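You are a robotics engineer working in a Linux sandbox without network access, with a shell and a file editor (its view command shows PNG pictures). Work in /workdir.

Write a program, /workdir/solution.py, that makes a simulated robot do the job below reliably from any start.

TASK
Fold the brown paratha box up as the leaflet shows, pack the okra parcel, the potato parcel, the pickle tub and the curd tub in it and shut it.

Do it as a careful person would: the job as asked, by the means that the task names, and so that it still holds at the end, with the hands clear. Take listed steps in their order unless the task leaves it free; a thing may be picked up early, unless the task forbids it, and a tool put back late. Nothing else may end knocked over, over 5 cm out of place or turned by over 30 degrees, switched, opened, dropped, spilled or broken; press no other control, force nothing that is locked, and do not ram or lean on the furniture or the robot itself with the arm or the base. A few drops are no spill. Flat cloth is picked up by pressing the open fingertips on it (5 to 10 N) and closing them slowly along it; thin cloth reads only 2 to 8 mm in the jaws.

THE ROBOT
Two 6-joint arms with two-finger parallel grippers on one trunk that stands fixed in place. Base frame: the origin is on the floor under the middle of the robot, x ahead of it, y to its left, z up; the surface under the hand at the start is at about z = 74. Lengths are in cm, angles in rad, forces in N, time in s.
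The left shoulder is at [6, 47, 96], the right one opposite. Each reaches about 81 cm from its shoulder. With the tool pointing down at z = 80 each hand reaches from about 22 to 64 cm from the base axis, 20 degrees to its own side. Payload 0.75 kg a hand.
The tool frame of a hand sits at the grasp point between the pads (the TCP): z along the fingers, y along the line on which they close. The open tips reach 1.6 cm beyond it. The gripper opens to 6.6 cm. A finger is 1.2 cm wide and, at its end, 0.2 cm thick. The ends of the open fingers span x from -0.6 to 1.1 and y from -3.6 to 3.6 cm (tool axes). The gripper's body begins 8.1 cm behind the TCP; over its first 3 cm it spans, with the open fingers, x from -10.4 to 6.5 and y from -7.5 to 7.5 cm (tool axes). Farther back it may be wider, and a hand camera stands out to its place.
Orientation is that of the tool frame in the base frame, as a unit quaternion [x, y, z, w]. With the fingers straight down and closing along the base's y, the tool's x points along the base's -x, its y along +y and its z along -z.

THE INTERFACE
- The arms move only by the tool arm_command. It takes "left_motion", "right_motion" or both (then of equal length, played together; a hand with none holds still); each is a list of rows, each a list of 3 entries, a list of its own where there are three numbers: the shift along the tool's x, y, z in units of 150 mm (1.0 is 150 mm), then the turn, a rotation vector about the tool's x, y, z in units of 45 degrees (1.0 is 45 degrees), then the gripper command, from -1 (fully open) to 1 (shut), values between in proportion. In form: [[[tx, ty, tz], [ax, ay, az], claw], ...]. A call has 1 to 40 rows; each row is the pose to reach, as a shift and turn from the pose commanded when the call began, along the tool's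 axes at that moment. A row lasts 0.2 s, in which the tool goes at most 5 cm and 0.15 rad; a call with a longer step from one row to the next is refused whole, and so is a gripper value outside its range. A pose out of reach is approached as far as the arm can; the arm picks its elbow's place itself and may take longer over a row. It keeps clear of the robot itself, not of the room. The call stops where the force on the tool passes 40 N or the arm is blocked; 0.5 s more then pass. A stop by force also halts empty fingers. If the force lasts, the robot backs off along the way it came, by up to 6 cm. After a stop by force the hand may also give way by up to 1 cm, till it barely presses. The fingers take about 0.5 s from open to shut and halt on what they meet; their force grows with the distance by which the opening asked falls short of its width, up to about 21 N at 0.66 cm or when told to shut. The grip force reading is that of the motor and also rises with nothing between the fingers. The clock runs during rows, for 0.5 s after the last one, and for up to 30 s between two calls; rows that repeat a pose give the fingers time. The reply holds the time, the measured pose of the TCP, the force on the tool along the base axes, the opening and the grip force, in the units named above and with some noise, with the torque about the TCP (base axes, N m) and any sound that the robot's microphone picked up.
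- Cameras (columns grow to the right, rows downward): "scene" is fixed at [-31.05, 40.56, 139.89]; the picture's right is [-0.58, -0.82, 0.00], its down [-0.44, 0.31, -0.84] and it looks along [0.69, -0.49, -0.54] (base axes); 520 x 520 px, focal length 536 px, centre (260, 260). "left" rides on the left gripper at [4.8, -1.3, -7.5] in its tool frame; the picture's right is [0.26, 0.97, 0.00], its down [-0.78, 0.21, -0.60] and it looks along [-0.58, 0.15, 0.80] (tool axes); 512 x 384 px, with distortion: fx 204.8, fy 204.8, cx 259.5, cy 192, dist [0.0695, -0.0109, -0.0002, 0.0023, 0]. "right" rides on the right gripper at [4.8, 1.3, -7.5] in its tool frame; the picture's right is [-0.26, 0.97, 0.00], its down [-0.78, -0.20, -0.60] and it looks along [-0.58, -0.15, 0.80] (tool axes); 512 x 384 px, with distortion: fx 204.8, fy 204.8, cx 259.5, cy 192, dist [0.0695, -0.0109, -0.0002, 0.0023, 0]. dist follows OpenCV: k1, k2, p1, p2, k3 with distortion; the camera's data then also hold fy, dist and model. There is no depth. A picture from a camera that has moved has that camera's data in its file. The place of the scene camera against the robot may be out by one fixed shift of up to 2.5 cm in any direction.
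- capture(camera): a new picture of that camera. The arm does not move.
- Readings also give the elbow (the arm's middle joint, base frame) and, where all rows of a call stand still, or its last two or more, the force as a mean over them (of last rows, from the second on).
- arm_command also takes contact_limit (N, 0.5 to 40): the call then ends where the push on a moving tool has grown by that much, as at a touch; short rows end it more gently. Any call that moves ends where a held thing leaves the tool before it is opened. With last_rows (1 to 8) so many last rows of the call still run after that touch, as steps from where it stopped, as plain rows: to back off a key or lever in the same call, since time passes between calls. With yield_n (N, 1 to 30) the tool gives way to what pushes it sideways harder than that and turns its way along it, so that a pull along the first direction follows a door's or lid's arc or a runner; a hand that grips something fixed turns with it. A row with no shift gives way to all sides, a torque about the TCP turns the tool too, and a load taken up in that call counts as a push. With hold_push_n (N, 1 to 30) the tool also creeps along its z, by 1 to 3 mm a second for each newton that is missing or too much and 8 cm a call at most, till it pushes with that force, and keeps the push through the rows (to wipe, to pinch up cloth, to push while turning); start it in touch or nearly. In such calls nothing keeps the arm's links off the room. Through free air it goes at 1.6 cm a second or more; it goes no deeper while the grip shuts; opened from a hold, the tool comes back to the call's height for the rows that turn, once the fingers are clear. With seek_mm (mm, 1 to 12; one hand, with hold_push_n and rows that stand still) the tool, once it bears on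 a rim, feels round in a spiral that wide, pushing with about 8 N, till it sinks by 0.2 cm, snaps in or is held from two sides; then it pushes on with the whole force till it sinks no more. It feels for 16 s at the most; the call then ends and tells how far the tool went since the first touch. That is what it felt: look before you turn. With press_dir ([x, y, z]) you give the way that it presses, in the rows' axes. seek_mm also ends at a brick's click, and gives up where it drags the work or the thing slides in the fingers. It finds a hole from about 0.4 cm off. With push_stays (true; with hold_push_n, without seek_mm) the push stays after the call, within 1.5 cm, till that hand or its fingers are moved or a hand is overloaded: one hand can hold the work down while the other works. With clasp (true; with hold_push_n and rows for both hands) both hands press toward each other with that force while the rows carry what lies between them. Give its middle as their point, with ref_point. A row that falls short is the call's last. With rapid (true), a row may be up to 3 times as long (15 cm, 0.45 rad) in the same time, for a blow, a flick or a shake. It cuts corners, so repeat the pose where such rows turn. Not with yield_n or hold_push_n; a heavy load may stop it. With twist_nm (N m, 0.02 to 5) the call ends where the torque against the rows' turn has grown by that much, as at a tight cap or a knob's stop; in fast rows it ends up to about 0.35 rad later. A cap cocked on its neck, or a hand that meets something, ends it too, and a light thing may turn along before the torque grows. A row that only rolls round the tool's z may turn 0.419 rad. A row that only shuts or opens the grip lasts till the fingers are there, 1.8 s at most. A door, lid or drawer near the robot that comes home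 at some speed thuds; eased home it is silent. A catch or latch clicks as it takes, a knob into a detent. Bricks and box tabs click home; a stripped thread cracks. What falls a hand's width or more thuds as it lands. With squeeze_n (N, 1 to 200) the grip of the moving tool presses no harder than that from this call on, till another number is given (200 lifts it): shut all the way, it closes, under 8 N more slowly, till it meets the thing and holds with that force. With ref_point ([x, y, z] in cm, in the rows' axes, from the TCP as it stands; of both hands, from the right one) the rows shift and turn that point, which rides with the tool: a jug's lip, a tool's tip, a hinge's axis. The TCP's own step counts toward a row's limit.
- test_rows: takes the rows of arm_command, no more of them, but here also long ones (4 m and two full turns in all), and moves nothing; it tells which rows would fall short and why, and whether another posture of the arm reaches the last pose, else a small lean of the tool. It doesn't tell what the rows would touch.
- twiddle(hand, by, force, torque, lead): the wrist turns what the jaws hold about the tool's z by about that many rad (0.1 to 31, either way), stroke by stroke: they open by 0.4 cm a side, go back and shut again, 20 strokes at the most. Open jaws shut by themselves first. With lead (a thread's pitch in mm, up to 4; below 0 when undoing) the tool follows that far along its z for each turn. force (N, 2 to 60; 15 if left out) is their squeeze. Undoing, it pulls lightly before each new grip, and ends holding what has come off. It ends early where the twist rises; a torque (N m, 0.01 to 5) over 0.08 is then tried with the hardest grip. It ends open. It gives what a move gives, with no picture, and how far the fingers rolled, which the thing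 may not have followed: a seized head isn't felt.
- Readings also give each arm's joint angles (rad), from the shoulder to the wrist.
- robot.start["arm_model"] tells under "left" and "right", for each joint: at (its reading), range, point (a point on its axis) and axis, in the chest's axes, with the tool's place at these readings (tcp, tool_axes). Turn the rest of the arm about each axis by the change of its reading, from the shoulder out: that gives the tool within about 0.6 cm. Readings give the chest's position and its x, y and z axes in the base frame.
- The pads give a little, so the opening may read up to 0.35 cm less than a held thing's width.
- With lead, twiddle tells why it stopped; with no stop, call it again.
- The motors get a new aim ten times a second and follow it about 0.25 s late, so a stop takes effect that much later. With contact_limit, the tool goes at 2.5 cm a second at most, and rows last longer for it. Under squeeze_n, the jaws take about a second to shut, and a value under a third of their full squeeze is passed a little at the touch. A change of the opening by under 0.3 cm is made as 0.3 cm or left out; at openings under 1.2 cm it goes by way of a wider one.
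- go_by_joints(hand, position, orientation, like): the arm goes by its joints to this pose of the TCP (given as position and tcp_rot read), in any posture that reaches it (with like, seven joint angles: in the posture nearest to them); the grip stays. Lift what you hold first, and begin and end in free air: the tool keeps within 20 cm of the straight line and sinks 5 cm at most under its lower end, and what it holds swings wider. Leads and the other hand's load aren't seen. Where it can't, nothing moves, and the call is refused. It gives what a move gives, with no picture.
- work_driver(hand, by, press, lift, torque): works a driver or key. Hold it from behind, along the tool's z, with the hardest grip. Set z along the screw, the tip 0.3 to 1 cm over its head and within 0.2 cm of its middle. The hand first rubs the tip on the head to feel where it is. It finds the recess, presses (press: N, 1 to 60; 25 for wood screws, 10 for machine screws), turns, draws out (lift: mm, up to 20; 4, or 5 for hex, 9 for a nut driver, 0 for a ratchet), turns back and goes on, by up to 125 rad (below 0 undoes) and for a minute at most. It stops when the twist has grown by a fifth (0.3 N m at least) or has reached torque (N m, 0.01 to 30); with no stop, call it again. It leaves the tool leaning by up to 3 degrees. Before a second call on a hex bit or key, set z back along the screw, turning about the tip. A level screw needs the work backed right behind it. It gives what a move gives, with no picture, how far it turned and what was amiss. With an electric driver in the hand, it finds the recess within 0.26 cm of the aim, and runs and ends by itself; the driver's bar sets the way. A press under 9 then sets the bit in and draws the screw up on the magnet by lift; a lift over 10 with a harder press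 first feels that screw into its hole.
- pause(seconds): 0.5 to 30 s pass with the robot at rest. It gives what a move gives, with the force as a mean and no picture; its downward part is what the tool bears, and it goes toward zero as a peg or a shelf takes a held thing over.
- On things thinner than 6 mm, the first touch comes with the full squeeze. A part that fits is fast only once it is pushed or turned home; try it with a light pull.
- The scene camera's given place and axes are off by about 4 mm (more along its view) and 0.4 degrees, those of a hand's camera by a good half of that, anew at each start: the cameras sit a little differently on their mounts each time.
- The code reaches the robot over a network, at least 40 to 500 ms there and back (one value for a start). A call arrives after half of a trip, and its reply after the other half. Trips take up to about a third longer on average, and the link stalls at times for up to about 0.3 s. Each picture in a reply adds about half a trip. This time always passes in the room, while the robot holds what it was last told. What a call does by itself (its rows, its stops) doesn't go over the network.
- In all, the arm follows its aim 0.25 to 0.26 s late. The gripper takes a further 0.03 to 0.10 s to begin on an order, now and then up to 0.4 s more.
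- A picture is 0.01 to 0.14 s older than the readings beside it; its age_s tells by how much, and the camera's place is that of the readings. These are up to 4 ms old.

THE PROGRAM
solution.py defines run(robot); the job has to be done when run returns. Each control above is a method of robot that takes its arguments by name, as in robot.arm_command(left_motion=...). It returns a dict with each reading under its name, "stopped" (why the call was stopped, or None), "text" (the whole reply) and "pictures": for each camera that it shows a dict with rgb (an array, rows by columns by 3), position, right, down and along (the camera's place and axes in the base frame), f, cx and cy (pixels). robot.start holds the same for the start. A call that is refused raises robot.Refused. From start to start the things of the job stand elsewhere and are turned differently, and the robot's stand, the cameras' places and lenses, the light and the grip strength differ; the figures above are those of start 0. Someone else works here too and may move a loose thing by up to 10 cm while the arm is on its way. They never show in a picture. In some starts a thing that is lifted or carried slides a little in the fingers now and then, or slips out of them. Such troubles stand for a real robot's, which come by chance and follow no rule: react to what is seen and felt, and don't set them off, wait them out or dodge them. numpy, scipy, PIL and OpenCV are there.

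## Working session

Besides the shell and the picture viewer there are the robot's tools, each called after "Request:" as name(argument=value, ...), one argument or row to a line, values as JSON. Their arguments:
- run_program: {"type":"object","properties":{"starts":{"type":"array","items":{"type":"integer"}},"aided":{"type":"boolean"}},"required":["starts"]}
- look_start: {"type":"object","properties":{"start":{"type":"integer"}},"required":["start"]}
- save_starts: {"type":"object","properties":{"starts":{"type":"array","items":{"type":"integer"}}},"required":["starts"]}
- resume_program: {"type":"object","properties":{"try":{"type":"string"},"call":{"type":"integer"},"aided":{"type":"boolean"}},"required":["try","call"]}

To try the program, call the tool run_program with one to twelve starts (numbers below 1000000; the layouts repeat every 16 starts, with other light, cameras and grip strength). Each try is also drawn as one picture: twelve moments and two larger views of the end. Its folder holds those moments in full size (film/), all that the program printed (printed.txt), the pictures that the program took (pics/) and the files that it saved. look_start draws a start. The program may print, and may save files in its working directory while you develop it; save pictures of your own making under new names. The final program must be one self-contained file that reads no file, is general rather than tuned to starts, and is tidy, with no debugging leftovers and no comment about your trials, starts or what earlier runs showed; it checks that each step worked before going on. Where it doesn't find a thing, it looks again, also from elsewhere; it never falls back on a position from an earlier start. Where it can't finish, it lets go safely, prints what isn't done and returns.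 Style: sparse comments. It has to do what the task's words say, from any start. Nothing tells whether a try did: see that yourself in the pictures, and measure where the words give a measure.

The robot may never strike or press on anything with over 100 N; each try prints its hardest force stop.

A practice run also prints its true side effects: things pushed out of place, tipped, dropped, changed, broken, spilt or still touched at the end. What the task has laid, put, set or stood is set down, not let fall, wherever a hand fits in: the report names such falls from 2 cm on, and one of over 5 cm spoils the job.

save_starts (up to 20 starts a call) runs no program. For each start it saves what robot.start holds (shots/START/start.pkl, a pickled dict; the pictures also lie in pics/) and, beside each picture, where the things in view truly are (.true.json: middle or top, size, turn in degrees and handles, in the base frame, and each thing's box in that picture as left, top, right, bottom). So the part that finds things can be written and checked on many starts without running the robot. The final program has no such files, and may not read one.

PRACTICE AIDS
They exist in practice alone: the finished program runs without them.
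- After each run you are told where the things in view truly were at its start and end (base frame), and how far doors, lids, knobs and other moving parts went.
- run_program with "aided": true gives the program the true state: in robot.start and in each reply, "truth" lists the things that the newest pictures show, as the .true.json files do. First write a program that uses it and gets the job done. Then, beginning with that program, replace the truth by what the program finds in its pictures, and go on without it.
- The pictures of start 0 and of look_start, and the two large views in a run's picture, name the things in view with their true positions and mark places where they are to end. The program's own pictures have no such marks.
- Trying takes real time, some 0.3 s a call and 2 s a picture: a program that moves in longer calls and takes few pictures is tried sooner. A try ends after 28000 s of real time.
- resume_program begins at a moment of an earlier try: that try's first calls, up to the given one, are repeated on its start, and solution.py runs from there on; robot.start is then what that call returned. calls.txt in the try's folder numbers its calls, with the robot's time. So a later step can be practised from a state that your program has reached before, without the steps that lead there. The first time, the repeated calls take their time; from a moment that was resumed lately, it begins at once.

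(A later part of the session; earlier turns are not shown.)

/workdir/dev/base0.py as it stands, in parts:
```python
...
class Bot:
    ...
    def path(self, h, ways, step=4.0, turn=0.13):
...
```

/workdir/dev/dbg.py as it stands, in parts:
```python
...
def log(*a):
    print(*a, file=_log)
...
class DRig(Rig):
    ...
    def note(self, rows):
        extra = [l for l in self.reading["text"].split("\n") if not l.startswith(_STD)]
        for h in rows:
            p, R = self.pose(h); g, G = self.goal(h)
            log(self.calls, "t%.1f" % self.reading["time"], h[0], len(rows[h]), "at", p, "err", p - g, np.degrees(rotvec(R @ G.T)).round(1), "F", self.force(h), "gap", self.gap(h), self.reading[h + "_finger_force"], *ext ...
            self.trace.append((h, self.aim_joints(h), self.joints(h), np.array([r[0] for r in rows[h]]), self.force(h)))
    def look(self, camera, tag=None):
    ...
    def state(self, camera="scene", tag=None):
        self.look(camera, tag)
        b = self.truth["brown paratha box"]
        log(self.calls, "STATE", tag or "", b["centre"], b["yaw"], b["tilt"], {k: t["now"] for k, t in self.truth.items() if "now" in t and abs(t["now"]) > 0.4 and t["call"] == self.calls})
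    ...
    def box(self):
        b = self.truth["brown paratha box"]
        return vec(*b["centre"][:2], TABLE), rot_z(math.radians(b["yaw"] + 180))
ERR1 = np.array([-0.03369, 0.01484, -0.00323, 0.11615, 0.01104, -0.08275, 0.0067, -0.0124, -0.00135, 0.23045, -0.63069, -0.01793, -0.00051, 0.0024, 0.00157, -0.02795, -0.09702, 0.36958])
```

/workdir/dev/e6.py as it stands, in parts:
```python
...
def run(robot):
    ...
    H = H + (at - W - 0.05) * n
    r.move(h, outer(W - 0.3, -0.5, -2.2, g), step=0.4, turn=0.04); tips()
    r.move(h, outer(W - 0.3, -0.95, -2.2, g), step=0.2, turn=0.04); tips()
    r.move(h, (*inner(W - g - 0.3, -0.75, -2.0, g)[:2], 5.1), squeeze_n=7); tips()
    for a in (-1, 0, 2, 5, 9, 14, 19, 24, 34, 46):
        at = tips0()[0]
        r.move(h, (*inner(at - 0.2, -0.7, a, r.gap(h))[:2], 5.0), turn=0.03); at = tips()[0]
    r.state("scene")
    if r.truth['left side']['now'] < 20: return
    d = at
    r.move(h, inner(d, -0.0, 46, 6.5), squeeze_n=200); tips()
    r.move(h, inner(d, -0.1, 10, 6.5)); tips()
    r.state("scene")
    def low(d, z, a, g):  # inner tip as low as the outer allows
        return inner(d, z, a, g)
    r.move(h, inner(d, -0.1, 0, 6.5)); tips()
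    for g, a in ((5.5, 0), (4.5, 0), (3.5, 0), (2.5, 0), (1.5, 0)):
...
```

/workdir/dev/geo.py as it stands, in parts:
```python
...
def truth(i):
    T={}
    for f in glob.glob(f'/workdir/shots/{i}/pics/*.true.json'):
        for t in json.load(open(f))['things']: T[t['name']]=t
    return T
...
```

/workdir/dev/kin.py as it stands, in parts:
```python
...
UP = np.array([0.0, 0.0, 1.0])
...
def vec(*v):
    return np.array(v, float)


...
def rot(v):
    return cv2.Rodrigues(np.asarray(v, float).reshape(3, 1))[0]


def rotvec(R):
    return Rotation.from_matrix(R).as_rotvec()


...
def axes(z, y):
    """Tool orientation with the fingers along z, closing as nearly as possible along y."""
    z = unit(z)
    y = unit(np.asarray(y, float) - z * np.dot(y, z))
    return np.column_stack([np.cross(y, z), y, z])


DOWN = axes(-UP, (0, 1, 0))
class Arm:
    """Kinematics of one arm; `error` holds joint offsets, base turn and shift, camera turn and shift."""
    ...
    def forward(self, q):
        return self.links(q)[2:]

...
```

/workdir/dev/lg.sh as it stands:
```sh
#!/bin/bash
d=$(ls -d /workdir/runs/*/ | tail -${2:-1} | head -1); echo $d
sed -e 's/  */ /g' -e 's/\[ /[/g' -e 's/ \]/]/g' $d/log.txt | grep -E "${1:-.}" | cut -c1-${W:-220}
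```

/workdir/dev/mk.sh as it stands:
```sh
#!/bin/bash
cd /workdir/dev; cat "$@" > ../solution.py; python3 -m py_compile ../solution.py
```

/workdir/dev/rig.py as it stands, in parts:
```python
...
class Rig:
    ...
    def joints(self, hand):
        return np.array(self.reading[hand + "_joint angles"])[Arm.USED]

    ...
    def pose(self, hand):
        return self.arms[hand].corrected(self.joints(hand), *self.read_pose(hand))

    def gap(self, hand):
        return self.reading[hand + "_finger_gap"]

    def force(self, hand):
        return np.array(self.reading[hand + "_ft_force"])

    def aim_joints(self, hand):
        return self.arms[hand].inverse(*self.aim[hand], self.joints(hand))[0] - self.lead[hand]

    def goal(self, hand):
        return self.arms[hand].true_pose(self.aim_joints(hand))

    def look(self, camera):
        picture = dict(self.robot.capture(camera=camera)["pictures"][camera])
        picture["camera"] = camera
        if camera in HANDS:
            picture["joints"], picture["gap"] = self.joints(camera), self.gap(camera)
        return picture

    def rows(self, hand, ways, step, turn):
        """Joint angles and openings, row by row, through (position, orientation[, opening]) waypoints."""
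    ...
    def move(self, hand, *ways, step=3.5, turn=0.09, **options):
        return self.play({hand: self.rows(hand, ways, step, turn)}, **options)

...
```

```bash
cd /workdir; dev/lg.sh | sed -e 's/ at \[[^]]*\]//' | tail -n +6
```

```text
 tips [-0.67 0.64] [5.86 -0.] lean -5.6 H 0.00
6 t10.2 r 3 err [0.42 0.02 0.07] [0.2 -0.8 0.5] F [5.9 1.4 0.9] gap 6.59 0.1 | [32.3, -30.2, 74.1] -174.0 0 
 tips [-1.27 0.6] [5.3 0.01] lean -5.2 H 0.21
7 t11.3 r 2 err [0.3 0.06 0.44] [-0.1 -0.5 -0.4] F [1.3 -0.3 6.2] gap 6.53 0.1 | [32.3, -30.2, 74.1] -174.0 0 
 tips [-1.25 0.16] [5.28 -0.04] lean -1.7 H 0.06
8 t12.5 r 3 err [0.33 0.06 0.88] [0. -0.8 -0.3] F [-5. -2.2 25.6] gap 6.59 0.6 | [32.3, -30.2, 74.1] -174.0 0 
 tips [-1.24 0.13] [5.35 -0.03] lean -1.4 H 0.06
9 t13.9 r 1 err [0.31 0.07 0.9] [0. -0.6 -0.4] F [-4.6 -2.7 29.3] gap 6.5 7.7 | [32.3, -30.2, 74.1] -174.0 0 
 tips [-1.22 0.12] [5.27 -0.04] lean -1.4 H 0.06
10 t14.8 r 1 err [0.19 0.05 0.86] [-0.1 -0.4 -0.3] F [-3.4 -0.9 19.5] gap 6.5 7.0 | [32.3, -30.2, 74.1] -174.0 0 ls=1
 tips [-1.22 0.14] [5.28 0.07] lean -0.6 H 0.06
11 t15.7 r 1 err [0.18 0.06 0.87] [0. -0.4 -0.3] F [-4.3 -1.9 18.2] gap 6.5 7.3 | [32.3, -30.2, 74.1] -174.0 0 ls=2
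 tips [-1.22 0.15] [5.28 0.19] lean 0.4 H 0.06
12 t16.8 r 2 err [0.2 0.05 0.86] [0.2 -0.5 -0.1] F [-4.2 -1.7 17.9] gap 6.5 6.1 | [32.3, -30.2, 74.1] -174.0 0 ls=5
 tips [-1.2 0.13] [5.29 0.42] lean 2.5 H 0.06
13 t18.4 r 2 err [0.21 0.2 0.88] [0.1 -0.8 0.1] F [-3.8 -1.4 11.4] gap 5.47 0.8 | [32.9, -30.0, 74.1] -174.0 0 
 tips [-1.25 0.19] [4.19 0.74] lean 5.8 H -0.56
14 t20.2 r 3 err [0.22 0.24 0.85] [0.3 -0.6 0.1] F [-5.6 -1.8 16.2] gap 4.93 2.4 | [33.2, -29.9, 74.1] -174.0 0 
 tips [-1.23 0.17] [3.63 0.99] lean 9.7 H -0.87
15 t21.5 r 3 err [0.23 0.29 0.9] [0.2 -0.6 0.] F [-6.1 -2.3 15.7] gap 4.93 1.6 | [33.2, -29.9, 74.1] -174.0 0 
 tips [-1.14 0.18] [3.63 1.43] lean 14.6 H -0.87
16 t22.8 r 3 err [0.28 0.32 0.91] [0.4 -0.7 0.2] F [-8.6 -3. 17.7] gap 4.9 1.4 | [33.4, -29.8, 74.1] -174.0 0 
 tips [-1.19 0.19] [3.42 1.85] lean 19.8 H -1.08
17 t24.1 r 3 err [0.29 0.35 0.93] [1. -1.1 -0.3] F [-7.7 -2.7 15.7] gap 4.86 0.7 | [33.6, -29.8, 74.1] -174.0 0 
 tips [-1.2 0.2] [3.2 2.27] lean 25.2 H -1.28
18 t26.0 r 6 err [0.37 0.43 0.92] [0.5 -1.4 0.] F [-5.8 -1.1 16.1] gap 4.83 0.1 | [33.9, -29.7, 74.1] -174.0 0 
 tips [-1.21 0.2] [2.73 3.] lean 35.4 H -1.59
19 t28.1 r 7 err [0.34 0.45 0.93] [0.5 -1.6 0.4] F [-6.9 -1.6 20.7] gap 4.93 0.1 | [34.2, -29.7, 74.1] -173.0 0 
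 tips [-1.34 0.18] [1.98 3.82] lean 47.6 H -1.95
20 STATE [34.2, -29.7, 74.1] -173.0 0 {'left side': 0.5}
```

```bash
cd /workdir; cat > dev/e7.py <<'E'
def tipped(point, R, y):
    return point - R @ vec(0.4, y, 1.55)
def run(robot):
    r = DRig(robot); h = "right"
    r.arms[h].error = ERR1
    r.move("left", ((25, 30, 105), DOWN))
    r.look("scene")
    def trial(g, sq, steps, turn, press=0.75, ask=1.2):
        log("=====", g, sq, steps, turn, press, ask)
        c, B = r.box()
        n = B[:, 0]
        H = c + 9.6 * n - 4 * B[:, 1]
        W = 5.19
        def R(a):  # a>0: hand leans inward, outer tip lifts
            return rot(np.cross(n, UP) * math.radians(a)) @ axes(-UP, -n)
        def inner(d, z, a, gap):
            return tipped(H + d * n + UP * z, R(a), gap / 2), R(a), gap
        def outer(d, z, a, gap):
            return tipped(H + d * n + UP * z, R(a), -gap / 2), R(a), gap
        def tips(show=True):
            p, S = r.pose(h); g = r.gap(h)
            Ht = r.box()[0] + 9.6 * r.box()[1][:, 0] - 4 * r.box()[1][:, 1]
            if show: log("T", *[(B.T @ (p + S @ vec(.4, s * g / 2, 1.55) - Ht))[[0, 2]] for s in (1, -1)], "lean %.1f" % math.degrees(math.asin(S[:, 2] @ n)), "gap", g, r.reading[h + "_finger_force"], "flap", r.truth["left side"]["now"], "err", p - r.goal(h)[0])
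            return [(p + S @ vec(.4, s * g / 2, 1.55) - H) @ n for s in (1, -1)]
        r.move(h, outer(W + 0.6, 3, -6, g), outer(W + 0.6, 0.6, -6, g), squeeze_n=200)
        r.move(h, outer(W + 0.6, -0.1, -6, g), step=0.4)
        r.move(h, outer(W - 0.6, -0.1, -6, g), step=0.4); at = tips()[1]
        H = H + (at - W - 0.05) * n
        r.move(h, outer(W - 0.3, -0.5, -2.2, g), outer(W - 0.3, -0.2 - press, -2.2, g), step=0.25, turn=0.04)
        r.move(h, (*inner(W - g - 0.3, -press, -2.0, g)[:2], g - ask), squeeze_n=sq); tips()
        for a in steps:
            at = tips(False)[0]
            r.move(h, (*inner(at - 0.2, -press, a, r.gap(h))[:2], g - ask), turn=turn); tips()
            if r.truth["left side"]["now"] < 1 and a > 1: break
        p, S = r.pose(h)
        r.move(h, (p + UP * 0.6, S)); r.move(h, (p + UP * 1, S, 6.6), (p + UP * 4, S, 6.6), squeeze_n=200)
        r.state("scene")
    slow = (0, 1.5, 3, 4.5, 6, 7.5)
    trial(5.7, 7, slow, 0.03)
    trial(6.5, 4, slow, 0.03)
    trial(6.5, 13, slow, 0.03)
    trial(6.5, 200, slow, 0.03, ask=0.3)
    trial(6.3, 7, (20,), 0.14)
E
dev/mk.sh kin.py rig.py dbg.py e7.py
```

```text
(no output)
```

Request:
run_program(
  starts=[1],
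  aided=true,
)

```text
start 1: the program ran to its end; ended at 74 s after 65 calls; force stops 0; side effects: none; picture: runs/014_start1/film.png
truly, at the start (base frame, cm): brown paratha box middle [32.5, -30.1, 74.1], turned -174.0 degrees; okra parcel middle [46.1, 9.1, 75.6], turned 133.0 degrees; brown paratha box inside top [32.5, -30.2, 74.2], turned -174.0 degrees; potato parcel middle [41.4, 14.1, 75.6], turned 135.0 degrees; pickle tub middle [37.4, 0.5, 75.8], turned 134.0 degrees; curd tub middle [32.4, 5.7, 75.8], turned 134.0 degrees; brown paratha box left side middle [44.7, -28.9, 74.1], turned to 0.0 degrees (shut 90.0, open 0.0); brown paratha box front wall middle [31.2, -17.6, 74.1], turned to -0.0 degrees (shut 90.0, open 0.0); brown paratha box left front ear middle [43.3, -16.3, 74.1], turned to -0.0 degrees (shut 90.0, open 0.0); brown paratha box wall top middle [30.9, -14.8, 74.1], turned to -0.0 degrees (shut 90.0, open 0.0); brown paratha box inner wall middle [30.6, -12.0, 74.1], turned to -0.0 degrees (shut 90.0, open 0.0); brown paratha box back wall middle [33.8, -42.6, 74.1], turned to -0.0 degrees (shut 90.0, open 0.0); brown paratha box right side middle [20.4, -31.4, 74.1], turned to 0.0 degrees (shut 90.0, open 0.0); brown paratha box left back ear middle [45.9, -41.3, 74.1], turned to 0.0 degrees (shut 90.0, open 0.0); order tray middle [40.3, 8.3, 74.6], turned 134.0 degrees; leaflet middle [65.2, -33.4, 87.3], turned -88.0 degrees
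truly, at the end (base frame, cm): brown paratha box middle [32.6, -30.1, 74.1], turned -172.0 degrees; okra parcel middle [46.1, 9.1, 75.6], turned 133.0 degrees; brown paratha box inside top [32.6, -30.2, 74.2], turned -172.0 degrees; potato parcel middle [41.4, 14.1, 75.6], turned 135.0 degrees; pickle tub middle [37.4, 0.5, 75.8], turned 134.0 degrees; curd tub middle [32.4, 5.7, 75.8], turned 134.0 degrees; brown paratha box left side middle [44.7, -28.5, 74.1], turned to 0.1 degrees (shut 90.0, open 0.0); brown paratha box left back ear middle [46.3, -40.8, 74.1], turned to 0.2 degrees (shut 90.0, open 0.0); brown paratha box back wall middle [34.3, -42.5, 74.1], turned to -0.0 degrees (shut 90.0, open 0.0); brown paratha box left front ear middle [43.0, -15.9, 74.1], turned to 0.0 degrees (shut 90.0, open 0.0); brown paratha box front wall middle [30.9, -17.6, 74.1], turned to 0.0 degrees (shut 90.0, open 0.0); leaflet middle [65.2, -33.4, 87.3], turned -88.0 degrees; brown paratha box wall top middle [30.5, -14.8, 74.1], turned to -0.0 degrees (shut 90.0, open 0.0); brown paratha box left lid wing middle [47.2, -53.5, 74.1], turned to 0.0 degrees (shut 90.0, open 0.0); brown paratha box inner wall middle [30.2, -12.0, 74.1], turned to -0.0 degrees (shut 90.0, open 0.0); brown paratha box lid middle [35.9, -54.6, 74.1], turned to 0.0 degrees (shut 90.0, open 0.0)
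truly, parts that move: brown paratha box left side turns from 90 (shut) to 0 (open) degrees: 0 at the start, 0 to 11.9 on the way, 0.1 at the end; brown paratha box front wall turns from 90 (shut) to 0 (open) degrees: -0 at the start, -0 to 0.1 on the way, 0 at the end; brown paratha box left front ear turns from 90 (shut) to 0 (open) degrees: -0 at the start, -0 to -0 on the way, 0 at the end; brown paratha box wall top turns from 90 (shut) to 0 (open) degrees: -0 at the start, -0 to -0 on the way, -0 at the end; brown paratha box inner wall turns from 90 (shut) to 0 (open) degrees: -0 at the start, -0 to -0 on the way, -0 at the end; brown paratha box back wall turns from 90 (shut) to 0 (open) degrees: -0 at the start, -0 to 0.2 on the way, -0 at the end; brown paratha box right side turns from 90 (shut) to 0 (open) degrees: 0 at the start, 0 to 0.1 on the way, 0.1 at the end; brown paratha box left back ear turns from 90 (shut) to 0 (open) degrees: 0 at the start, 0 to 0.2 on the way, 0.2 at the end
```

```bash
cd /workdir; dev/lg.sh '^T|==|STATE'
```

```text
/workdir/runs/014_start1/
===== 5.7 7 (0, 1.5, 3, 4.5, 6, 7.5) 0.03 0.75 1.2
T [-0.4 0.52] [5.3 0.01] lean -5.1 gap 5.73 0.9 flap -0.0 err [0.46 0.04 0.07]
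T [-0.35 0.12] [5.28 -0.02] lean -1.4 gap 5.63 8.2 flap 0.2 err [0.35 0.07 0.9]
T [-0.33 0.13] [5.3 0.17] lean 0.4 gap 5.63 7.1 flap 2.3 err [0.21 0.07 0.9]
T [-0.41 0.16] [5.21 0.33] lean 1.8 gap 5.63 7.5 flap 3.8 err [0.2 0.06 0.92]
T [-0.38 0.15] [5.21 0.49] lean 3.5 gap 5.6 6.9 flap 5.5 err [0.2 0.05 0.93]
T [-0.4 0.16] [4.25 0.59] lean 5.2 gap 4.67 2.7 flap 0.9 err [0.26 0.23 0.9]
14 STATE [32.9, -30.0, 74.1] -173.0 0 {'left side': 0.9}
===== 6.5 4 (0, 1.5, 3, 4.5, 6, 7.5) 0.03 0.75 1.2
T [-1.38 0.62] [5.18 0.02] lean -5.2 gap 6.59 1.6 flap 0.7 err [0.38 0.26 0.08]
T [-1.3 0.13] [5.16 0.01] lean -1.1 gap 6.46 12.9 flap 0.6 err [0.3 0.28 0.94]
T [-1.29 0.16] [5.21 0.25] lean 0.8 gap 6.5 3.8 flap 1.5 err [0.18 0.26 0.96]
T [-1.27 0.15] [5.18 0.35] lean 1.8 gap 6.46 3.4 flap 1.5 err [0.15 0.26 0.91]
T [-1.24 0.15] [5.21 0.53] lean 3.3 gap 6.46 3.5 flap 1.5 err [0.19 0.28 0.92]
T [-1.24 0.16] [5.2 0.72] lean 5.0 gap 6.46 3.1 flap 1.5 err [0.15 0.29 0.93]
T [-1.24 0.16] [5.18 0.92] lean 6.7 gap 6.46 3.6 flap 1.5 err [0.14 0.3 0.95]
T [-1.21 0.18] [5.19 1.07] lean 8.0 gap 6.46 2.6 flap 1.5 err [0.18 0.29 0.95]
28 STATE [32.8, -30.1, 74.1] -173.0 0 {'left side': 1.3}
===== 6.5 13 (0, 1.5, 3, 4.5, 6, 7.5) 0.03 0.75 1.2
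T [-1.27 0.59] [5.2 -0.] lean -5.3 gap 6.5 0.4 flap 0.8 err [0.36 0.26 0.06]
T [-1.09 0.12] [5.24 -0.01] lean -1.2 gap 6.34 12.8 flap 0.5 err [0.31 0.24 0.92]
T [-1.08 0.15] [5.26 0.21] lean 0.5 gap 6.34 12.8 flap 2.7 err [0.17 0.23 0.93]
T [-1.07 0.18] [5.26 0.38] lean 1.8 gap 6.34 11.9 flap 4.4 err [0.18 0.22 0.95]
T [-1.06 0.15] [5.27 0.55] lean 3.6 gap 6.34 11.4 flap 6.4 err [0.17 0.25 0.93]
T [-1.15 0.15] [5.17 0.69] lean 4.9 gap 6.34 11.8 flap 8.2 err [0.17 0.23 0.92]
T [-1.09 0.15] [5.17 0.83] lean 6.2 gap 6.3 11.3 flap 9.8 err [0.2 0.25 0.91]
T [-1.07 0.16] [5.17 1.03] lean 7.9 gap 6.3 11.4 flap 11.9 err [0.18 0.24 0.93]
42 STATE [32.5, -30.2, 74.1] -173.0 0 {}
===== 6.5 200 (0, 1.5, 3, 4.5, 6, 7.5) 0.03 0.75 0.3
T [-1.31 0.62] [5.25 -0.] lean -5.4 gap 6.59 0.7 flap -0.0 err [0.37 0.26 0.08]
T [-1.21 0.13] [5.25 -0.02] lean -1.3 gap 6.46 13.4 flap 0.3 err [0.32 0.27 0.92]
T [-1.18 0.15] [5.28 0.19] lean 0.4 gap 6.46 12.9 flap 2.3 err [0.19 0.26 0.92]
T [-1.18 0.11] [5.28 0.34] lean 2.0 gap 6.46 12.4 flap 4.3 err [0.17 0.25 0.89]
T [-1.17 0.14] [5.28 0.52] lean 3.4 gap 6.46 12.7 flap 6.2 err [0.16 0.29 0.91]
T [-1.29 0.16] [5.11 0.72] lean 5.0 gap 6.43 11.5 flap 8.2 err [0.17 0.3 0.93]
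T [-1.29 0.17] [5.1 0.91] lean 6.6 gap 6.43 11.4 flap 10.2 err [0.15 0.3 0.95]
T [-1.28 0.16] [5.09 1.05] lean 7.9 gap 6.43 10.5 flap 11.9 err [0.15 0.31 0.94]
56 STATE [32.3, -30.2, 74.1] -172.0 0 {}
===== 6.3 7 (20,) 0.14 0.75 1.2
T [-0.97 0.62] [5.21 0.01] lean -5.6 gap 6.21 1.1 flap -0.0 err [0.3 0.3 0.09]
T [-0.84 0.14] [5.27 0.02] lean -1.1 gap 6.11 8.4 flap 0.4 err [0.34 0.31 0.94]
T [-0.91 0.27] [3.82 2.14] lean 21.5 gap 5.09 0.7 flap 0.1 err [0.35 0.42 0.9]
65 STATE [32.6, -30.1, 74.1] -172.0 0 {}
```

```bash
cd /workdir; cat > dev/e8.py <<'E'
def tipped(point, R, y):
    return point - R @ vec(0.4, y, 1.55)
def run(robot):
    r = DRig(robot); h = "right"
    r.arms[h].error = ERR1
    r.move("left", ((25, 30, 105), DOWN))
    r.look("scene")
    g, sq, press, ask = 6.3, 15, 0.75, 1.1
    c, B = r.box()
    n = B[:, 0]
    H = c + 9.6 * n - 4 * B[:, 1]
    W = 5.19
    def R(a):  # a>0: hand leans inward, outer tip lifts
        return rot(np.cross(n, UP) * math.radians(a)) @ axes(-UP, -n)
    def inner(d, z, a, gap):
        return tipped(H + d * n + UP * z, R(a), gap / 2), R(a), gap
    def outer(d, z, a, gap):
        return tipped(H + d * n + UP * z, R(a), -gap / 2), R(a), gap
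    def tips(show=True):
        p, S = r.pose(h); g = r.gap(h)
        Ht = r.box()[0] + 9.6 * r.box()[1][:, 0] - 4 * r.box()[1][:, 1]
        if show: log("T", r.calls, *[(B.T @ (p + S @ vec(.4, s * g / 2, 1.55) - Ht))[[0, 2]] for s in (1, -1)], "lean %.1f" % math.degrees(math.asin(S[:, 2] @ n)), "gap", g, r.reading[h + "_finger_force"], "flap", r.truth["left side"]["now"], "err", p - r.goal(h)[0], r.truth["brown paratha box"]["tilt"], r.truth["brown paratha box"]["centre"])
        return [(p + S @ vec(.4, s * g / 2, 1.55) - H) @ n for s in (1, -1)]
    r.move(h, outer(W + 0.6, 3, -6, g), outer(W + 0.6, 0.6, -6, g), squeeze_n=200)
    r.move(h, outer(W + 0.6, -0.1, -6, g), step=0.4)
    r.move(h, outer(W - 0.6, -0.1, -6, g), step=0.4); at = tips()[1]
    H = H + (at - W - 0.05) * n
    r.move(h, outer(W - 0.3, -0.5, -2.2, g), outer(W - 0.3, -0.2 - press, -2.2, g), step=0.25, turn=0.04)
    r.move(h, (*inner(W - g - 0.3, -press, -2.0, g)[:2], g - ask), squeeze_n=sq); tips()
    for a in (4, 10, 15, 20, 28, 36, 46):
        at = tips(False)[0]
        r.move(h, (*inner(at - 0.2, -press, a, r.gap(h))[:2], g - ask), turn=0.05); d = tips()[0]
    r.state("scene")
    if r.truth['left side']['now'] < 12: return
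    r.move(h, inner(d, -0.2, 46, 6.6), squeeze_n=200); tips()
    r.move(h, inner(d, -0.2, 10, 6.6)); tips()
    r.state("scene")
    r.move(h, inner(d, -0.4, 0, 6.6)); tips()
    for g, a in ((5.5, 0), (4.5, 0), (3.5, 0), (2.5, 0), (1.5, 0)):
        r.move(h, inner(d, -0.4, a, g), inner(d, -0.4, a, g), squeeze_n=12); tips()
    r.move(h, inner(-0.1, 0.8, 0, 0.2)); tips()
    for a in (0, 15):
        r.move(h, (tipped(H + UP * 0.1 - R(a)[:, 2] * 0.7, R(a), 0), R(a), 0)); tips()
    r.state("scene")
    r.move(h, (tipped(H + UP * 0.1 - R(5)[:, 2] * 0.7, R(5), 0), R(5), 3.0), squeeze_n=200); tips()
    r.move(h, (H + UP * 12, R(0), 6.6)); tips()
    r.state("scene")
    robot.pause(seconds=20)
    r.state(h)
E
dev/mk.sh kin.py rig.py dbg.py e8.py
```

```text
(no output)
```

Request:
run_program(
  starts=[1],
  aided=true,
)

```text
start 1: the program ran to its end; ended at 23 s after 15 calls; force stops 0; side effects: order box is still touched; picture: runs/015_start1/film.png
truly, at the start (base frame, cm): brown paratha box middle [32.5, -30.1, 74.1], turned -174.0 degrees; okra parcel middle [46.1, 9.1, 75.6], turned 133.0 degrees; brown paratha box inside top [32.5, -30.2, 74.2], turned -174.0 degrees; potato parcel middle [41.4, 14.1, 75.6], turned 135.0 degrees; pickle tub middle [37.4, 0.5, 75.8], turned 134.0 degrees; curd tub middle [32.4, 5.7, 75.8], turned 134.0 degrees; brown paratha box left side middle [44.7, -28.9, 74.1], turned to 0.0 degrees (shut 90.0, open 0.0); brown paratha box front wall middle [31.2, -17.6, 74.1], turned to -0.0 degrees (shut 90.0, open 0.0); brown paratha box left front ear middle [43.3, -16.3, 74.1], turned to -0.0 degrees (shut 90.0, open 0.0); brown paratha box wall top middle [30.9, -14.8, 74.1], turned to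 -0.0 degrees (shut 90.0, open 0.0); brown paratha box inner wall middle [30.6, -12.0, 74.1], turned to -0.0 degrees (shut 90.0, open 0.0); brown paratha box back wall middle [33.8, -42.6, 74.1], turned to -0.0 degrees (shut 90.0, open 0.0); brown paratha box right side middle [20.4, -31.4, 74.1], turned to 0.0 degrees (shut 90.0, open 0.0); brown paratha box left back ear middle [45.9, -41.3, 74.1], turned to 0.0 degrees (shut 90.0, open 0.0); order tray middle [40.3, 8.3, 74.6], turned 134.0 degrees; leaflet middle [65.2, -33.4, 87.3], turned -88.0 degrees
truly, at the end (base frame, cm): brown paratha box middle [33.5, -29.9, 74.1], turned -173.0 degrees; okra parcel middle [46.1, 9.1, 75.6], turned 133.0 degrees; brown paratha box inside top [33.5, -30.0, 74.2], turned -173.0 degrees; potato parcel middle [41.4, 14.1, 75.6], turned 135.0 degrees; pickle tub middle [37.4, 0.5, 75.8], turned 134.0 degrees; curd tub middle [32.4, 5.7, 75.8], turned 134.0 degrees; brown paratha box left side middle [45.6, -28.4, 74.1], turned to 0.2 degrees (shut 90.0, open 0.0); brown paratha box left back ear middle [47.2, -40.8, 74.1], turned to 0.3 degrees (shut 90.0, open 0.0); brown paratha box back wall middle [35.1, -42.4, 74.1], turned to 0.1 degrees (shut 90.0, open 0.0); brown paratha box left front ear middle [44.0, -15.9, 74.1], turned to 0.2 degrees (shut 90.0, open 0.0); brown paratha box front wall middle [31.9, -17.4, 74.1], turned to 0.1 degrees (shut 90.0, open 0.0); leaflet middle [65.2, -33.4, 87.3], turned -88.0 degrees; brown paratha box wall top middle [31.6, -14.6, 74.1], turned to -0.0 degrees (shut 90.0, open 0.0); brown paratha box left lid wing middle [47.9, -53.5, 74.1], turned to 0.0 degrees (shut 90.0, open 0.0); brown paratha box right side middle [21.4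, -31.4, 74.1], turned to 0.2 degrees (shut 90.0, open 0.0); brown paratha box lid middle [36.6, -54.5, 74.1], turned to -0.1 degrees (shut 90.0, open 0.0)
truly, parts that move: brown paratha box left side turns from 90 (shut) to 0 (open) degrees: 0 at the start, 0 to 7.3 on the way, 0.2 at the end; brown paratha box front wall turns from 90 (shut) to 0 (open) degrees: -0 at the start, -0 to 0.2 on the way, 0.1 at the end; brown paratha box left front ear turns from 90 (shut) to 0 (open) degrees: -0 at the start, -0 to 0.2 on the way, 0.2 at the end; brown paratha box wall top turns from 90 (shut) to 0 (open) degrees: -0 at the start, -0 to -0 on the way, -0 at the end; brown paratha box inner wall turns from 90 (shut) to 0 (open) degrees: -0 at the start, -0 to -0 on the way, -0 at the end; brown paratha box back wall turns from 90 (shut) to 0 (open) degrees: -0 at the start, -0 to 0.2 on the way, 0.1 at the end; brown paratha box right side turns from 90 (shut) to 0 (open) degrees: 0 at the start, 0 to 0.2 on the way, 0.2 at the end; brown paratha box left back ear turns from 90 (shut) to 0 (open) degrees: 0 at the start, 0 to 0.3 on the way, 0.3 at the end
```

```bash
cd /workdir; dev/lg.sh '^T|==|STATE'
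```

```text
/workdir/runs/015_start1/
T 5 [-1.06 0.57] [5.26 0.01] lean -5.0 gap 6.34 0.6 flap -0.0 err [0.4 0.12 0.06] 0 [32.3, -30.2, 74.1]
T 7 [-0.97 0.12] [5.23 -0.02] lean -1.3 gap 6.21 12.2 flap 0.2 err [0.35 0.12 0.91] 0 [32.3, -30.2, 74.1]
T 8 [-0.76 0.16] [5.2 0.65] lean 4.6 gap 5.98 14.0 flap 7.3 err [0.27 0.13 0.94] 0 [32.3, -30.2, 74.1]
T 9 [-0.25 0.18] [4.88 1.14] lean 10.6 gap 5.22 1.9 flap 0.1 err [0.3 0.16 0.89] 0 [32.3, -30.2, 74.1]
T 10 [-0.28 0.18] [4.74 1.62] lean 16.0 gap 5.22 1.2 flap 0.1 err [0.32 0.24 0.97] 0 [32.5, -30.1, 74.1]
T 11 [-0.27 0.21] [4.57 2.07] lean 21.0 gap 5.18 0.7 flap 0.1 err [0.33 0.28 0.99] 0 [32.7, -30.0, 74.1]
T 12 [-0.29 0.23] [4.22 2.72] lean 29.0 gap 5.15 0.1 flap 0.1 err [0.32 0.29 1.] 0 [32.9, -29.9, 74.1]
T 13 [-0.34 0.21] [3.71 3.3] lean 37.3 gap 5.09 0.0 flap 0.1 err [0.39 0.39 0.97] 0 [33.2, -29.9, 74.1]
T 14 [-0.3 0.17] [3.11 3.92] lean 47.7 gap 5.06 0.1 flap 0.2 err [0.39 0.47 0.93] 0 [33.5, -29.9, 74.1]
15 STATE [33.5, -29.9, 74.1] -173.0 0 {}
```

```bash
cd /workdir; python3 - <<'E'
s=open('dev/dbg.py').read()
s=s.replace('''            self.trace.append((h, self.aim_joints(h), self.joints(h), np.array([r[0] for r in rows[h]]), self.force(h)))''','''            self.trace.append(dict(call=self.calls, hand=h, cmd=self.aim_joints(h) + self.lead[h], lead=self.lead[h].copy(), q=self.joints(h), force=self.force(h), torque=np.array(self.reading[h + "_torque"]), aim=dict(self.aim), leads=dict(self.lead), opening=dict(self.opening)))
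        pickle.dump(self.trace, open("trace.pkl", "wb"))''')
open('dev/dbg.py','w').write(s)
s=open('dev/e8.py').read()
s=s.replace("g, sq, press, ask = 6.3, 15, 0.75, 1.1","g, sq, press, ask = 6.3, 12, 0.75, 1.1")
s=s.replace("inner(W - g - 0.3, -press, -2.0, g)","inner(W - g - 0.8, -press, -2.0, g)").replace("inner(at - 0.2, -press, a, r.gap(h))","inner(at - 0.65, -press, a, r.gap(h))")
s=s.replace('r.truth["brown paratha box"]["centre"])','r.truth["brown paratha box"]["centre"], r.force(h))')
s=s.replace("    d = at","    H = r.box()[0] + 9.6 * n - 4 * B[:, 1]; d = tips(False)[0]")
s=s.replace("    r.move(h, inner(d, -0.2, 46, 6.6), squeeze_n=200)","    H = r.box()[0] + 9.6 * n - 4 * B[:, 1]; d = tips(False)[0] - 0.2\n    r.move(h, inner(d, -0.2, 46, 6.6), squeeze_n=200)")
open('dev/e8.py','w').write(s)
E
dev/mk.sh kin.py rig.py dbg.py e8.py
```

```text
(no output)
```

Request:
run_program(
  starts=[1],
  aided=true,
)

```text
start 1: the program ran to its end; ended at 22 s after 15 calls; force stops 0; side effects: order box is still touched; picture: runs/016_start1/film.png
truly, at the start (base frame, cm): brown paratha box middle [32.5, -30.1, 74.1], turned -174.0 degrees; okra parcel middle [46.1, 9.1, 75.6], turned 133.0 degrees; brown paratha box inside top [32.5, -30.2, 74.2], turned -174.0 degrees; potato parcel middle [41.4, 14.1, 75.6], turned 135.0 degrees; pickle tub middle [37.4, 0.5, 75.8], turned 134.0 degrees; curd tub middle [32.4, 5.7, 75.8], turned 134.0 degrees; brown paratha box left side middle [44.7, -28.9, 74.1], turned to 0.0 degrees (shut 90.0, open 0.0); brown paratha box front wall middle [31.2, -17.6, 74.1], turned to -0.0 degrees (shut 90.0, open 0.0); brown paratha box left front ear middle [43.3, -16.3, 74.1], turned to -0.0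 degrees (shut 90.0, open 0.0); brown paratha box wall top middle [30.9, -14.8, 74.1], turned to -0.0 degrees (shut 90.0, open 0.0); brown paratha box inner wall middle [30.6, -12.0, 74.1], turned to -0.0 degrees (shut 90.0, open 0.0); brown paratha box back wall middle [33.8, -42.6, 74.1], turned to -0.0 degrees (shut 90.0, open 0.0); brown paratha box right side middle [20.4, -31.4, 74.1], turned to 0.0 degrees (shut 90.0, open 0.0); brown paratha box left back ear middle [45.9, -41.3, 74.1], turned to 0.0 degrees (shut 90.0, open 0.0); order tray middle [40.3, 8.3, 74.6], turned 134.0 degrees; leaflet middle [65.2, -33.4, 87.3], turned -88.0 degrees
truly, at the end (base frame, cm): brown paratha box middle [32.7, -30.1, 74.1], turned -174.0 degrees; okra parcel middle [46.1, 9.1, 75.6], turned 133.0 degrees; brown paratha box inside top [32.7, -30.2, 74.2], turned -174.0 degrees; potato parcel middle [41.4, 14.1, 75.6], turned 135.0 degrees; pickle tub middle [37.4, 0.5, 75.8], turned 134.0 degrees; curd tub middle [32.4, 5.7, 75.8], turned 134.0 degrees; brown paratha box left side middle [44.8, -28.7, 74.2], turned to 2.3 degrees (shut 90.0, open 0.0); brown paratha box left back ear middle [46.1, -41.2, 74.2], turned to 0.1 degrees (shut 90.0, open 0.0); brown paratha box back wall middle [34.1, -42.6, 74.1], turned to 0.2 degrees (shut 90.0, open 0.0); brown paratha box left front ear middle [43.4, -16.2, 74.2], turned to 0.0 degrees (shut 90.0, open 0.0); brown paratha box front wall middle [31.3, -17.6, 74.1], turned to 0.1 degrees (shut 90.0, open 0.0); brown paratha box wall top middle [31.0, -14.8, 74.1], turned to -0.0 degrees (shut 90.0, open 0.0); brown paratha box left lid wing middle [46.7, -53.8, 74.1], turned to 0.0 degrees (shut 90.0, open 0.0); leaflet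 middle [65.2, -33.4, 87.3], turned -88.0 degrees; brown paratha box right back ear middle [22.0, -43.8, 74.1], turned to 0.0 degrees (shut 90.0, open 0.0); brown paratha box lid middle [35.4, -54.7, 74.1], turned to -0.1 degrees (shut 90.0, open 0.0)
truly, parts that move: brown paratha box left side turns from 90 (shut) to 0 (open) degrees: 0 at the start, 0 to 15.7 on the way, 2.3 at the end; brown paratha box front wall turns from 90 (shut) to 0 (open) degrees: -0 at the start, -0 to 0.1 on the way, 0.1 at the end; brown paratha box left front ear turns from 90 (shut) to 0 (open) degrees: -0 at the start, -0 to -0 on the way, 0 at the end; brown paratha box wall top turns from 90 (shut) to 0 (open) degrees: -0 at the start, -0 to -0 on the way, -0 at the end; brown paratha box inner wall turns from 90 (shut) to 0 (open) degrees: -0 at the start, -0 to -0 on the way, -0 at the end; brown paratha box back wall turns from 90 (shut) to 0 (open) degrees: -0 at the start, -0 to 0.2 on the way, 0.2 at the end; brown paratha box right side turns from 90 (shut) to 0 (open) degrees: 0 at the start, 0 to 0 on the way, -0 at the end; brown paratha box left back ear turns from 90 (shut) to 0 (open) degrees: 0 at the start, 0 to 0.1 on the way, 0.1 at the end
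```

```bash
cd /workdir; dev/lg.sh '^T|==|STATE'
```

```text
/workdir/runs/016_start1/
T 5 [-1.1 0.6] [5.21 0.] lean -5.4 gap 6.34 0.7 flap -0.0 err [0.48 0.06 0.07] 0 [32.4, -30.1, 74.1] [4.9 1.6 0.8]
T 7 [-0.97 0.15] [5.24 0.11] lean -0.4 gap 6.21 10.1 flap 1.5 err [0.76 0.16 0.99] 0 [32.3, -30.2, 74.1] [1.9 1. 13.7]
T 8 [-0.94 0.17] [5.21 0.75] lean 5.4 gap 6.18 10.1 flap 8.5 err [0.61 0.13 0.99] 0 [32.3, -30.2, 74.1] [0. -1.8 16.7]
T 9 [-0.92 0.19] [5.1 1.41] lean 11.4 gap 6.14 10.3 flap 15.7 err [0.6 0.12 1.01] 0 [32.3, -30.2, 74.1] [-1.6 -2.2 15.4]
T 10 [-0.92 0.21] [4.02 1.66] lean 16.3 gap 5.15 0.3 flap 2.2 err [0.41 0.21 0.89] 0 [32.6, -30.1, 74.1] [-0.9 -0.4 5.8]
T 11 [-0.91 0.23] [3.86 2.08] lean 21.3 gap 5.12 0.1 flap 2.2 err [0.58 0.19 1.02] 0 [32.6, -30.1, 74.1] [-3.9 -1.8 14.3]
T 12 [-0.93 0.24] [3.5 2.73] lean 29.3 gap 5.09 0.0 flap 2.2 err [0.54 0.22 1.02] 0 [32.6, -30.1, 74.1] [-0.6 -0.4 9.1]
T 13 [-0.9 0.2] [3.11 3.28] lean 37.6 gap 5.06 0.0 flap 2.2 err [0.57 0.26 0.97] 0 [32.6, -30.1, 74.1] [-6.5 -3. 21.3]
T 14 [-0.97 0.19] [2.38 3.88] lean 47.8 gap 4.99 0.1 flap 2.3 err [0.54 0.26 0.93] 0 [32.7, -30.1, 74.1] [-5.9 -3.1 21.3]
15 STATE [32.7, -30.1, 74.1] -174.0 0 {'left side': 2.3}
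```

```bash
cd /workdir; cat > dev/t2.py <<'E'
import pickle, sys, numpy as np
sys.path.insert(0,'dev')
from kin import *
np.set_printoptions(precision=3, suppress=True, linewidth=200)
start=pickle.load(open('shots/1/start.pkl','rb'))
tr=pickle.load(open('runs/016_start1/trace.pkl','rb'))
arm=Arm('right',start)
def jac(q):
    p,R=arm.forward(q); J=np.zeros((6,6))
    for i in range(6):
        d=np.zeros(6); d[i]=1e-5
        p1,R1=arm.forward(q+d); J[:3,i]=(p1-p)/1e-5/100; J[3:,i]=rotvec(R1@R.T)/1e-5
    return J
A=[];T=[]
for t in tr:
    if t['hand']!='right': continue
    tau=jac(t['q']).T@np.r_[t['force'],t['torque']]
    print(t['call'],(t['q']-t['cmd'])*1000, t['lead']*1000, tau)
    A.append(t['q']-t['cmd']);T.append(tau)
A=np.array(A);T=np.array(T)
for i in range(6):
    k,b=np.polyfit(A[:,i],T[:,i],1); print(i,k,b,np.std(T[:,i]-k*A[:,i]-b))
E
python3 dev/t2.py
```

```text
3 [ 2.821 -8.302 -6.709  2.596  5.351 -0.189] [ -4.     10.      0.177  -6.504 -11.    -11.   ] [ 0.019 -0.413 -0.224  0.032  0.07   0.022]
4 [ 2.851 -8.247 -6.735  1.429  8.295  0.473] [ -4.     10.      0.194  -5.726 -11.    -11.   ] [-0.597 -1.305  0.155 -0.262  0.602  0.024]
5 [ -6.245  13.393 -18.311   0.987   7.57   -4.099] [  4.    -10.      8.     -2.099 -11.     -0.619] [-0.085 -1.407 -2.322 -0.235 -1.036 -0.016]
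6 [ -4.074 -30.856 -10.42    2.306  20.349   5.42 ] [  3.964  10.      6.948  -8.723 -11.     10.581] [-0.28  -7.459 -1.374  0.033  2.089  0.045]
7 [ -5.89  -11.687 -15.572   3.468  11.678   1.689] [  4. -10.   8.  -9. -11.  11.] [-0.005 -5.429 -3.006 -0.002  0.215  0.053]
8 [ -6.516 -12.511 -11.571   9.229  11.715  -4.535] [  4. -10.   8.  -9. -11.  11.] [-0.846 -5.899 -2.385 -0.143  0.676  0.103]
9 [ -8.051 -14.242  -9.107  14.742   8.947 -11.127] [  4. -10.   8.  -9. -11.  11.] [-0.56  -5.187 -1.699 -0.222  0.556 -0.067]
10 [ -2.321 -12.242  -9.43   -2.496  12.319   2.071] [  4. -10.   8.  -9. -11.  11.] [-0.065 -1.93  -0.631 -0.007  0.145  0.028]
11 [ -5.766 -12.93  -15.106  17.456  18.365  -8.21 ] [  4. -10.   8.  -9. -11.  11.] [-0.14  -4.371 -0.767  0.015  0.503  0.033]
12 [  0.234 -12.358 -14.716  65.898   0.44  -50.011] [  4. -10.   8.  -9.  11.  11.] [-0.055 -3.239 -1.479 -0.041  0.284  0.033]
13 [ -1.314 -32.571 -12.491  32.467  -4.832 -33.293] [ 4. 10.  8. -9. 11. 11.] [-0.085 -6.498 -0.971  0.092  1.041  0.062]
14 [ -5.122 -29.56   -9.983   3.843   1.195 -13.108] [ 4. 10.  8. -9. 11. 11.] [-0.25  -6.476 -0.835  0.219  1.841 -0.057]
0 18.105798525381466 -0.18621805994659638 0.25719915169031965
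1 146.04367581077125 -2.039893869747669 1.4936165336907539
2 174.37769746209895 0.7417628038391323 0.6595259985005834
3 0.7175788575248317 -0.05245496616869444 0.1383957366226873
4 8.14503946276912 0.5132634418404705 0.7821285933275051
5 0.006951844912483984 0.02195662175580254 0.04627288448749808
```

```bash
cd /workdir; python3 - <<'E'
s=open('dev/e8.py').read()
a=s.index("    r.move(h, (*inner(W - g - 0.8"); b=s.index('    r.state("scene")')
s=s[:a]+'''    r.move(h, (*inner(W - g - 0.45, -press, -2.2, g)[:2], g - ask), squeeze_n=11); tips()
    for a, sq in ((2, 11), (7, 16), (12, 16), (16, 16), (20, 16), (25, 16), (30, 16), (38, 16), (46, 16)):
        at = tips(False)[0]
        r.move(h, (*inner(at - 1.2, -press, a, r.gap(h))[:2], g - ask), turn=0.05, squeeze_n=sq); d = tips()[0]
'''+s[b:]
s=s.replace('r.truth["brown paratha box"]["tilt"], r.truth["brown paratha box"]["centre"], r.force(h))','r.truth["brown paratha box"]["tilt"], r.truth["brown paratha box"]["centre"][:2], r.force(h))')
s=s.replace("if r.truth['left side']['now'] < 12: return","if r.truth['left side']['now'] < 20: return")
open('dev/e8.py','w').write(s)
E
dev/mk.sh kin.py rig.py dbg.py e8.py
```

```text
(no output)
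```

Request:
run_program(
  starts=[1],
  aided=true,
)

```text
start 1: the program ran to its end; ended at 24 s after 17 calls; force stops 0; side effects: order box is still touched; picture: runs/017_start1/film.png
truly, at the start (base frame, cm): brown paratha box middle [32.5, -30.1, 74.1], turned -174.0 degrees; okra parcel middle [46.1, 9.1, 75.6], turned 133.0 degrees; brown paratha box inside top [32.5, -30.2, 74.2], turned -174.0 degrees; potato parcel middle [41.4, 14.1, 75.6], turned 135.0 degrees; pickle tub middle [37.4, 0.5, 75.8], turned 134.0 degrees; curd tub middle [32.4, 5.7, 75.8], turned 134.0 degrees; brown paratha box left side middle [44.7, -28.9, 74.1], turned to 0.0 degrees (shut 90.0, open 0.0); brown paratha box front wall middle [31.2, -17.6, 74.1], turned to -0.0 degrees (shut 90.0, open 0.0); brown paratha box left front ear middle [43.3, -16.3, 74.1], turned to -0.0 degrees (shut 90.0, open 0.0); brown paratha box wall top middle [30.9, -14.8, 74.1], turned to -0.0 degrees (shut 90.0, open 0.0); brown paratha box inner wall middle [30.6, -12.0, 74.1], turned to -0.0 degrees (shut 90.0, open 0.0); brown paratha box back wall middle [33.8, -42.6, 74.1], turned to -0.0 degrees (shut 90.0, open 0.0); brown paratha box right side middle [20.4, -31.4, 74.1], turned to 0.0 degrees (shut 90.0, open 0.0); brown paratha box left back ear middle [45.9, -41.3, 74.1], turned to 0.0 degrees (shut 90.0, open 0.0); order tray middle [40.3, 8.3, 74.6], turned 134.0 degrees; leaflet middle [65.2, -33.4, 87.3], turned -88.0 degrees
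truly, at the end (base frame, cm): brown paratha box middle [31.8, -30.3, 74.1], turned -174.0 degrees; okra parcel middle [46.1, 9.1, 75.6], turned 133.0 degrees; brown paratha box inside top [31.8, -30.4, 74.2], turned -174.0 degrees; potato parcel middle [41.4, 14.1, 75.6], turned 135.0 degrees; pickle tub middle [37.4, 0.5, 75.8], turned 134.0 degrees; curd tub middle [32.4, 5.7, 75.8], turned 134.0 degrees; brown paratha box left side middle [43.9, -28.9, 74.1], turned to 0.9 degrees (shut 90.0, open 0.0); brown paratha box left back ear middle [45.3, -41.3, 74.1], turned to 0.1 degrees (shut 90.0, open 0.0); brown paratha box back wall middle [33.2, -42.7, 74.1], turned to 0.1 degrees (shut 90.0, open 0.0); brown paratha box left front ear middle [42.5, -16.3, 74.1], turned to 0.0 degrees (shut 90.0, open 0.0); brown paratha box front wall middle [30.4, -17.8, 74.1], turned to 0.1 degrees (shut 90.0, open 0.0); brown paratha box wall top middle [30.1, -14.9, 74.1], turned to -0.0 degrees (shut 90.0, open 0.0); brown paratha box left lid wing middle [45.9, -54.0, 74.1], turned to 0.0 degrees (shut 90.0, open 0.0); leaflet middle [65.2, -33.4, 87.3], turned -88.0 degrees; brown paratha box lid middle [34.5, -54.9, 74.1], turned to -0.1 degrees (shut 90.0, open 0.0); brown paratha box inner wall middle [29.8, -12.2, 74.1], turned to -0.0 degrees (shut 90.0, open 0.0)
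truly, parts that move: brown paratha box left side turns from 90 (shut) to 0 (open) degrees: 0 at the start, 0 to 6.9 on the way, 0.9 at the end; brown paratha box front wall turns from 90 (shut) to 0 (open) degrees: -0 at the start, -0 to 0.1 on the way, 0.1 at the end; brown paratha box left front ear turns from 90 (shut) to 0 (open) degrees: -0 at the start, -0 to -0 on the way, 0 at the end; brown paratha box wall top turns from 90 (shut) to 0 (open) degrees: -0 at the start, -0 to -0 on the way, -0 at the end; brown paratha box inner wall turns from 90 (shut) to 0 (open) degrees: -0 at the start, -0 to -0 on the way, -0 at the end; brown paratha box back wall turns from 90 (shut) to 0 (open) degrees: -0 at the start, -0 to 0.2 on the way, 0.1 at the end; brown paratha box right side turns from 90 (shut) to 0 (open) degrees: 0 at the start, 0 to 0.1 on the way, 0.1 at the end; brown paratha box left back ear turns from 90 (shut) to 0 (open) degrees: 0 at the start, 0 to 0.2 on the way, 0.1 at the end
```

```bash
cd /workdir; dev/lg.sh '^T|==|STATE'
```

```text
/workdir/runs/017_start1/
T 5 [-1.06 0.57] [5.26 0.01] lean -5.0 gap 6.34 0.6 flap -0.0 err [0.4 0.12 0.06] 0 [32.3, -30.2] [4.9 1.9 -0.2]
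T 7 [-0.98 0.13] [5.23 -0.02] lean -1.3 gap 6.21 8.8 flap 0.3 err [0.48 0.14 0.93] 0 [32.3, -30.2] [-2.4 -2. 24.3]
T 8 [-0.99 0.19] [5.17 0.63] lean 4.1 gap 6.18 9.9 flap 6.9 err [1.1 0.21 1.05] 0 [32.3, -30.2] [6.6 0.2 10.9]
T 9 [-0.48 0.19] [4.56 0.95] lean 8.6 gap 5.09 0.0 flap 0.9 err [0.82 0.15 0.94] 0 [32.0, -30.2] [3.7 0.4 10.4]
T 10 [-0.51 0.2] [4.4 1.43] lean 14.0 gap 5.06 0.1 flap 0.9 err [1.07 0.2 1.03] 0 [32.0, -30.2] [6.3 0.4 8.3]
T 11 [-0.5 0.21] [4.31 1.78] lean 18.1 gap 5.06 0.0 flap 0.9 err [1.11 0.22 1.04] 0 [32.0, -30.2] [4.8 0.7 8.1]
T 12 [-0.53 0.25] [4.13 2.13] lean 21.9 gap 5.02 0.1 flap 0.9 err [1.06 0.18 1.06] 0 [32.0, -30.2] [5.8 0.3 7.3]
T 13 [-0.65 0.24] [3.85 2.47] lean 26.5 gap 5.02 0.0 flap 0.9 err [1.01 0.23 1.03] 0 [32.0, -30.2] [7.3 0.3 5.5]
T 14 [-0.74 0.24] [3.56 2.91] lean 31.9 gap 5.06 0.1 flap 0.9 err [0.93 0.2 1.05] 0 [31.9, -30.2] [4. 0.9 5.4]
T 15 [-0.73 0.24] [3.09 3.44] lean 39.9 gap 4.99 0.1 flap 0.9 err [0.96 0.21 1.] 0 [31.8, -30.3] [0.9 -0.4 15.9]
T 16 [-0.76 0.26] [2.55 3.95] lean 48.1 gap 4.96 0.2 flap 0.9 err [1.04 0.23 1.02] 0 [31.8, -30.3] [3.4 -1.9 13.6]
17 STATE [31.8, -30.3, 74.1] -174.0 0 {'left side': 0.9}
```

```bash
cd /workdir; python3 - <<'E'
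s=open('dev/e8.py').read()
a=s.index("    for a, sq in"); b=s.index('    r.state("scene")')
s=s[:a]+'''    want = 26
    for a, sq in ((0, 11), (3, 13), (6, 13), (9, 13), (12, 14), (15, 14), (18, 14), (21, 14), (25, 14), (30, 14), (35, 14), (40, 14), (46, 14)):
        at = tips(False)[0]
        F = r.force(h)
        press = min(press + 0.015 * (want - F[2]) + (0.25 if a == 0 else 0), 1.7)
        r.move(h, (*inner(at - 1.0, -press, a - 1.5, r.gap(h))[:2], g - ask), turn=0.04, squeeze_n=sq); d = tips()[0]
'''+s[b:]
open('dev/e8.py','w').write(s)
E
dev/mk.sh kin.py rig.py dbg.py e8.py
```

```text
(no output)
```

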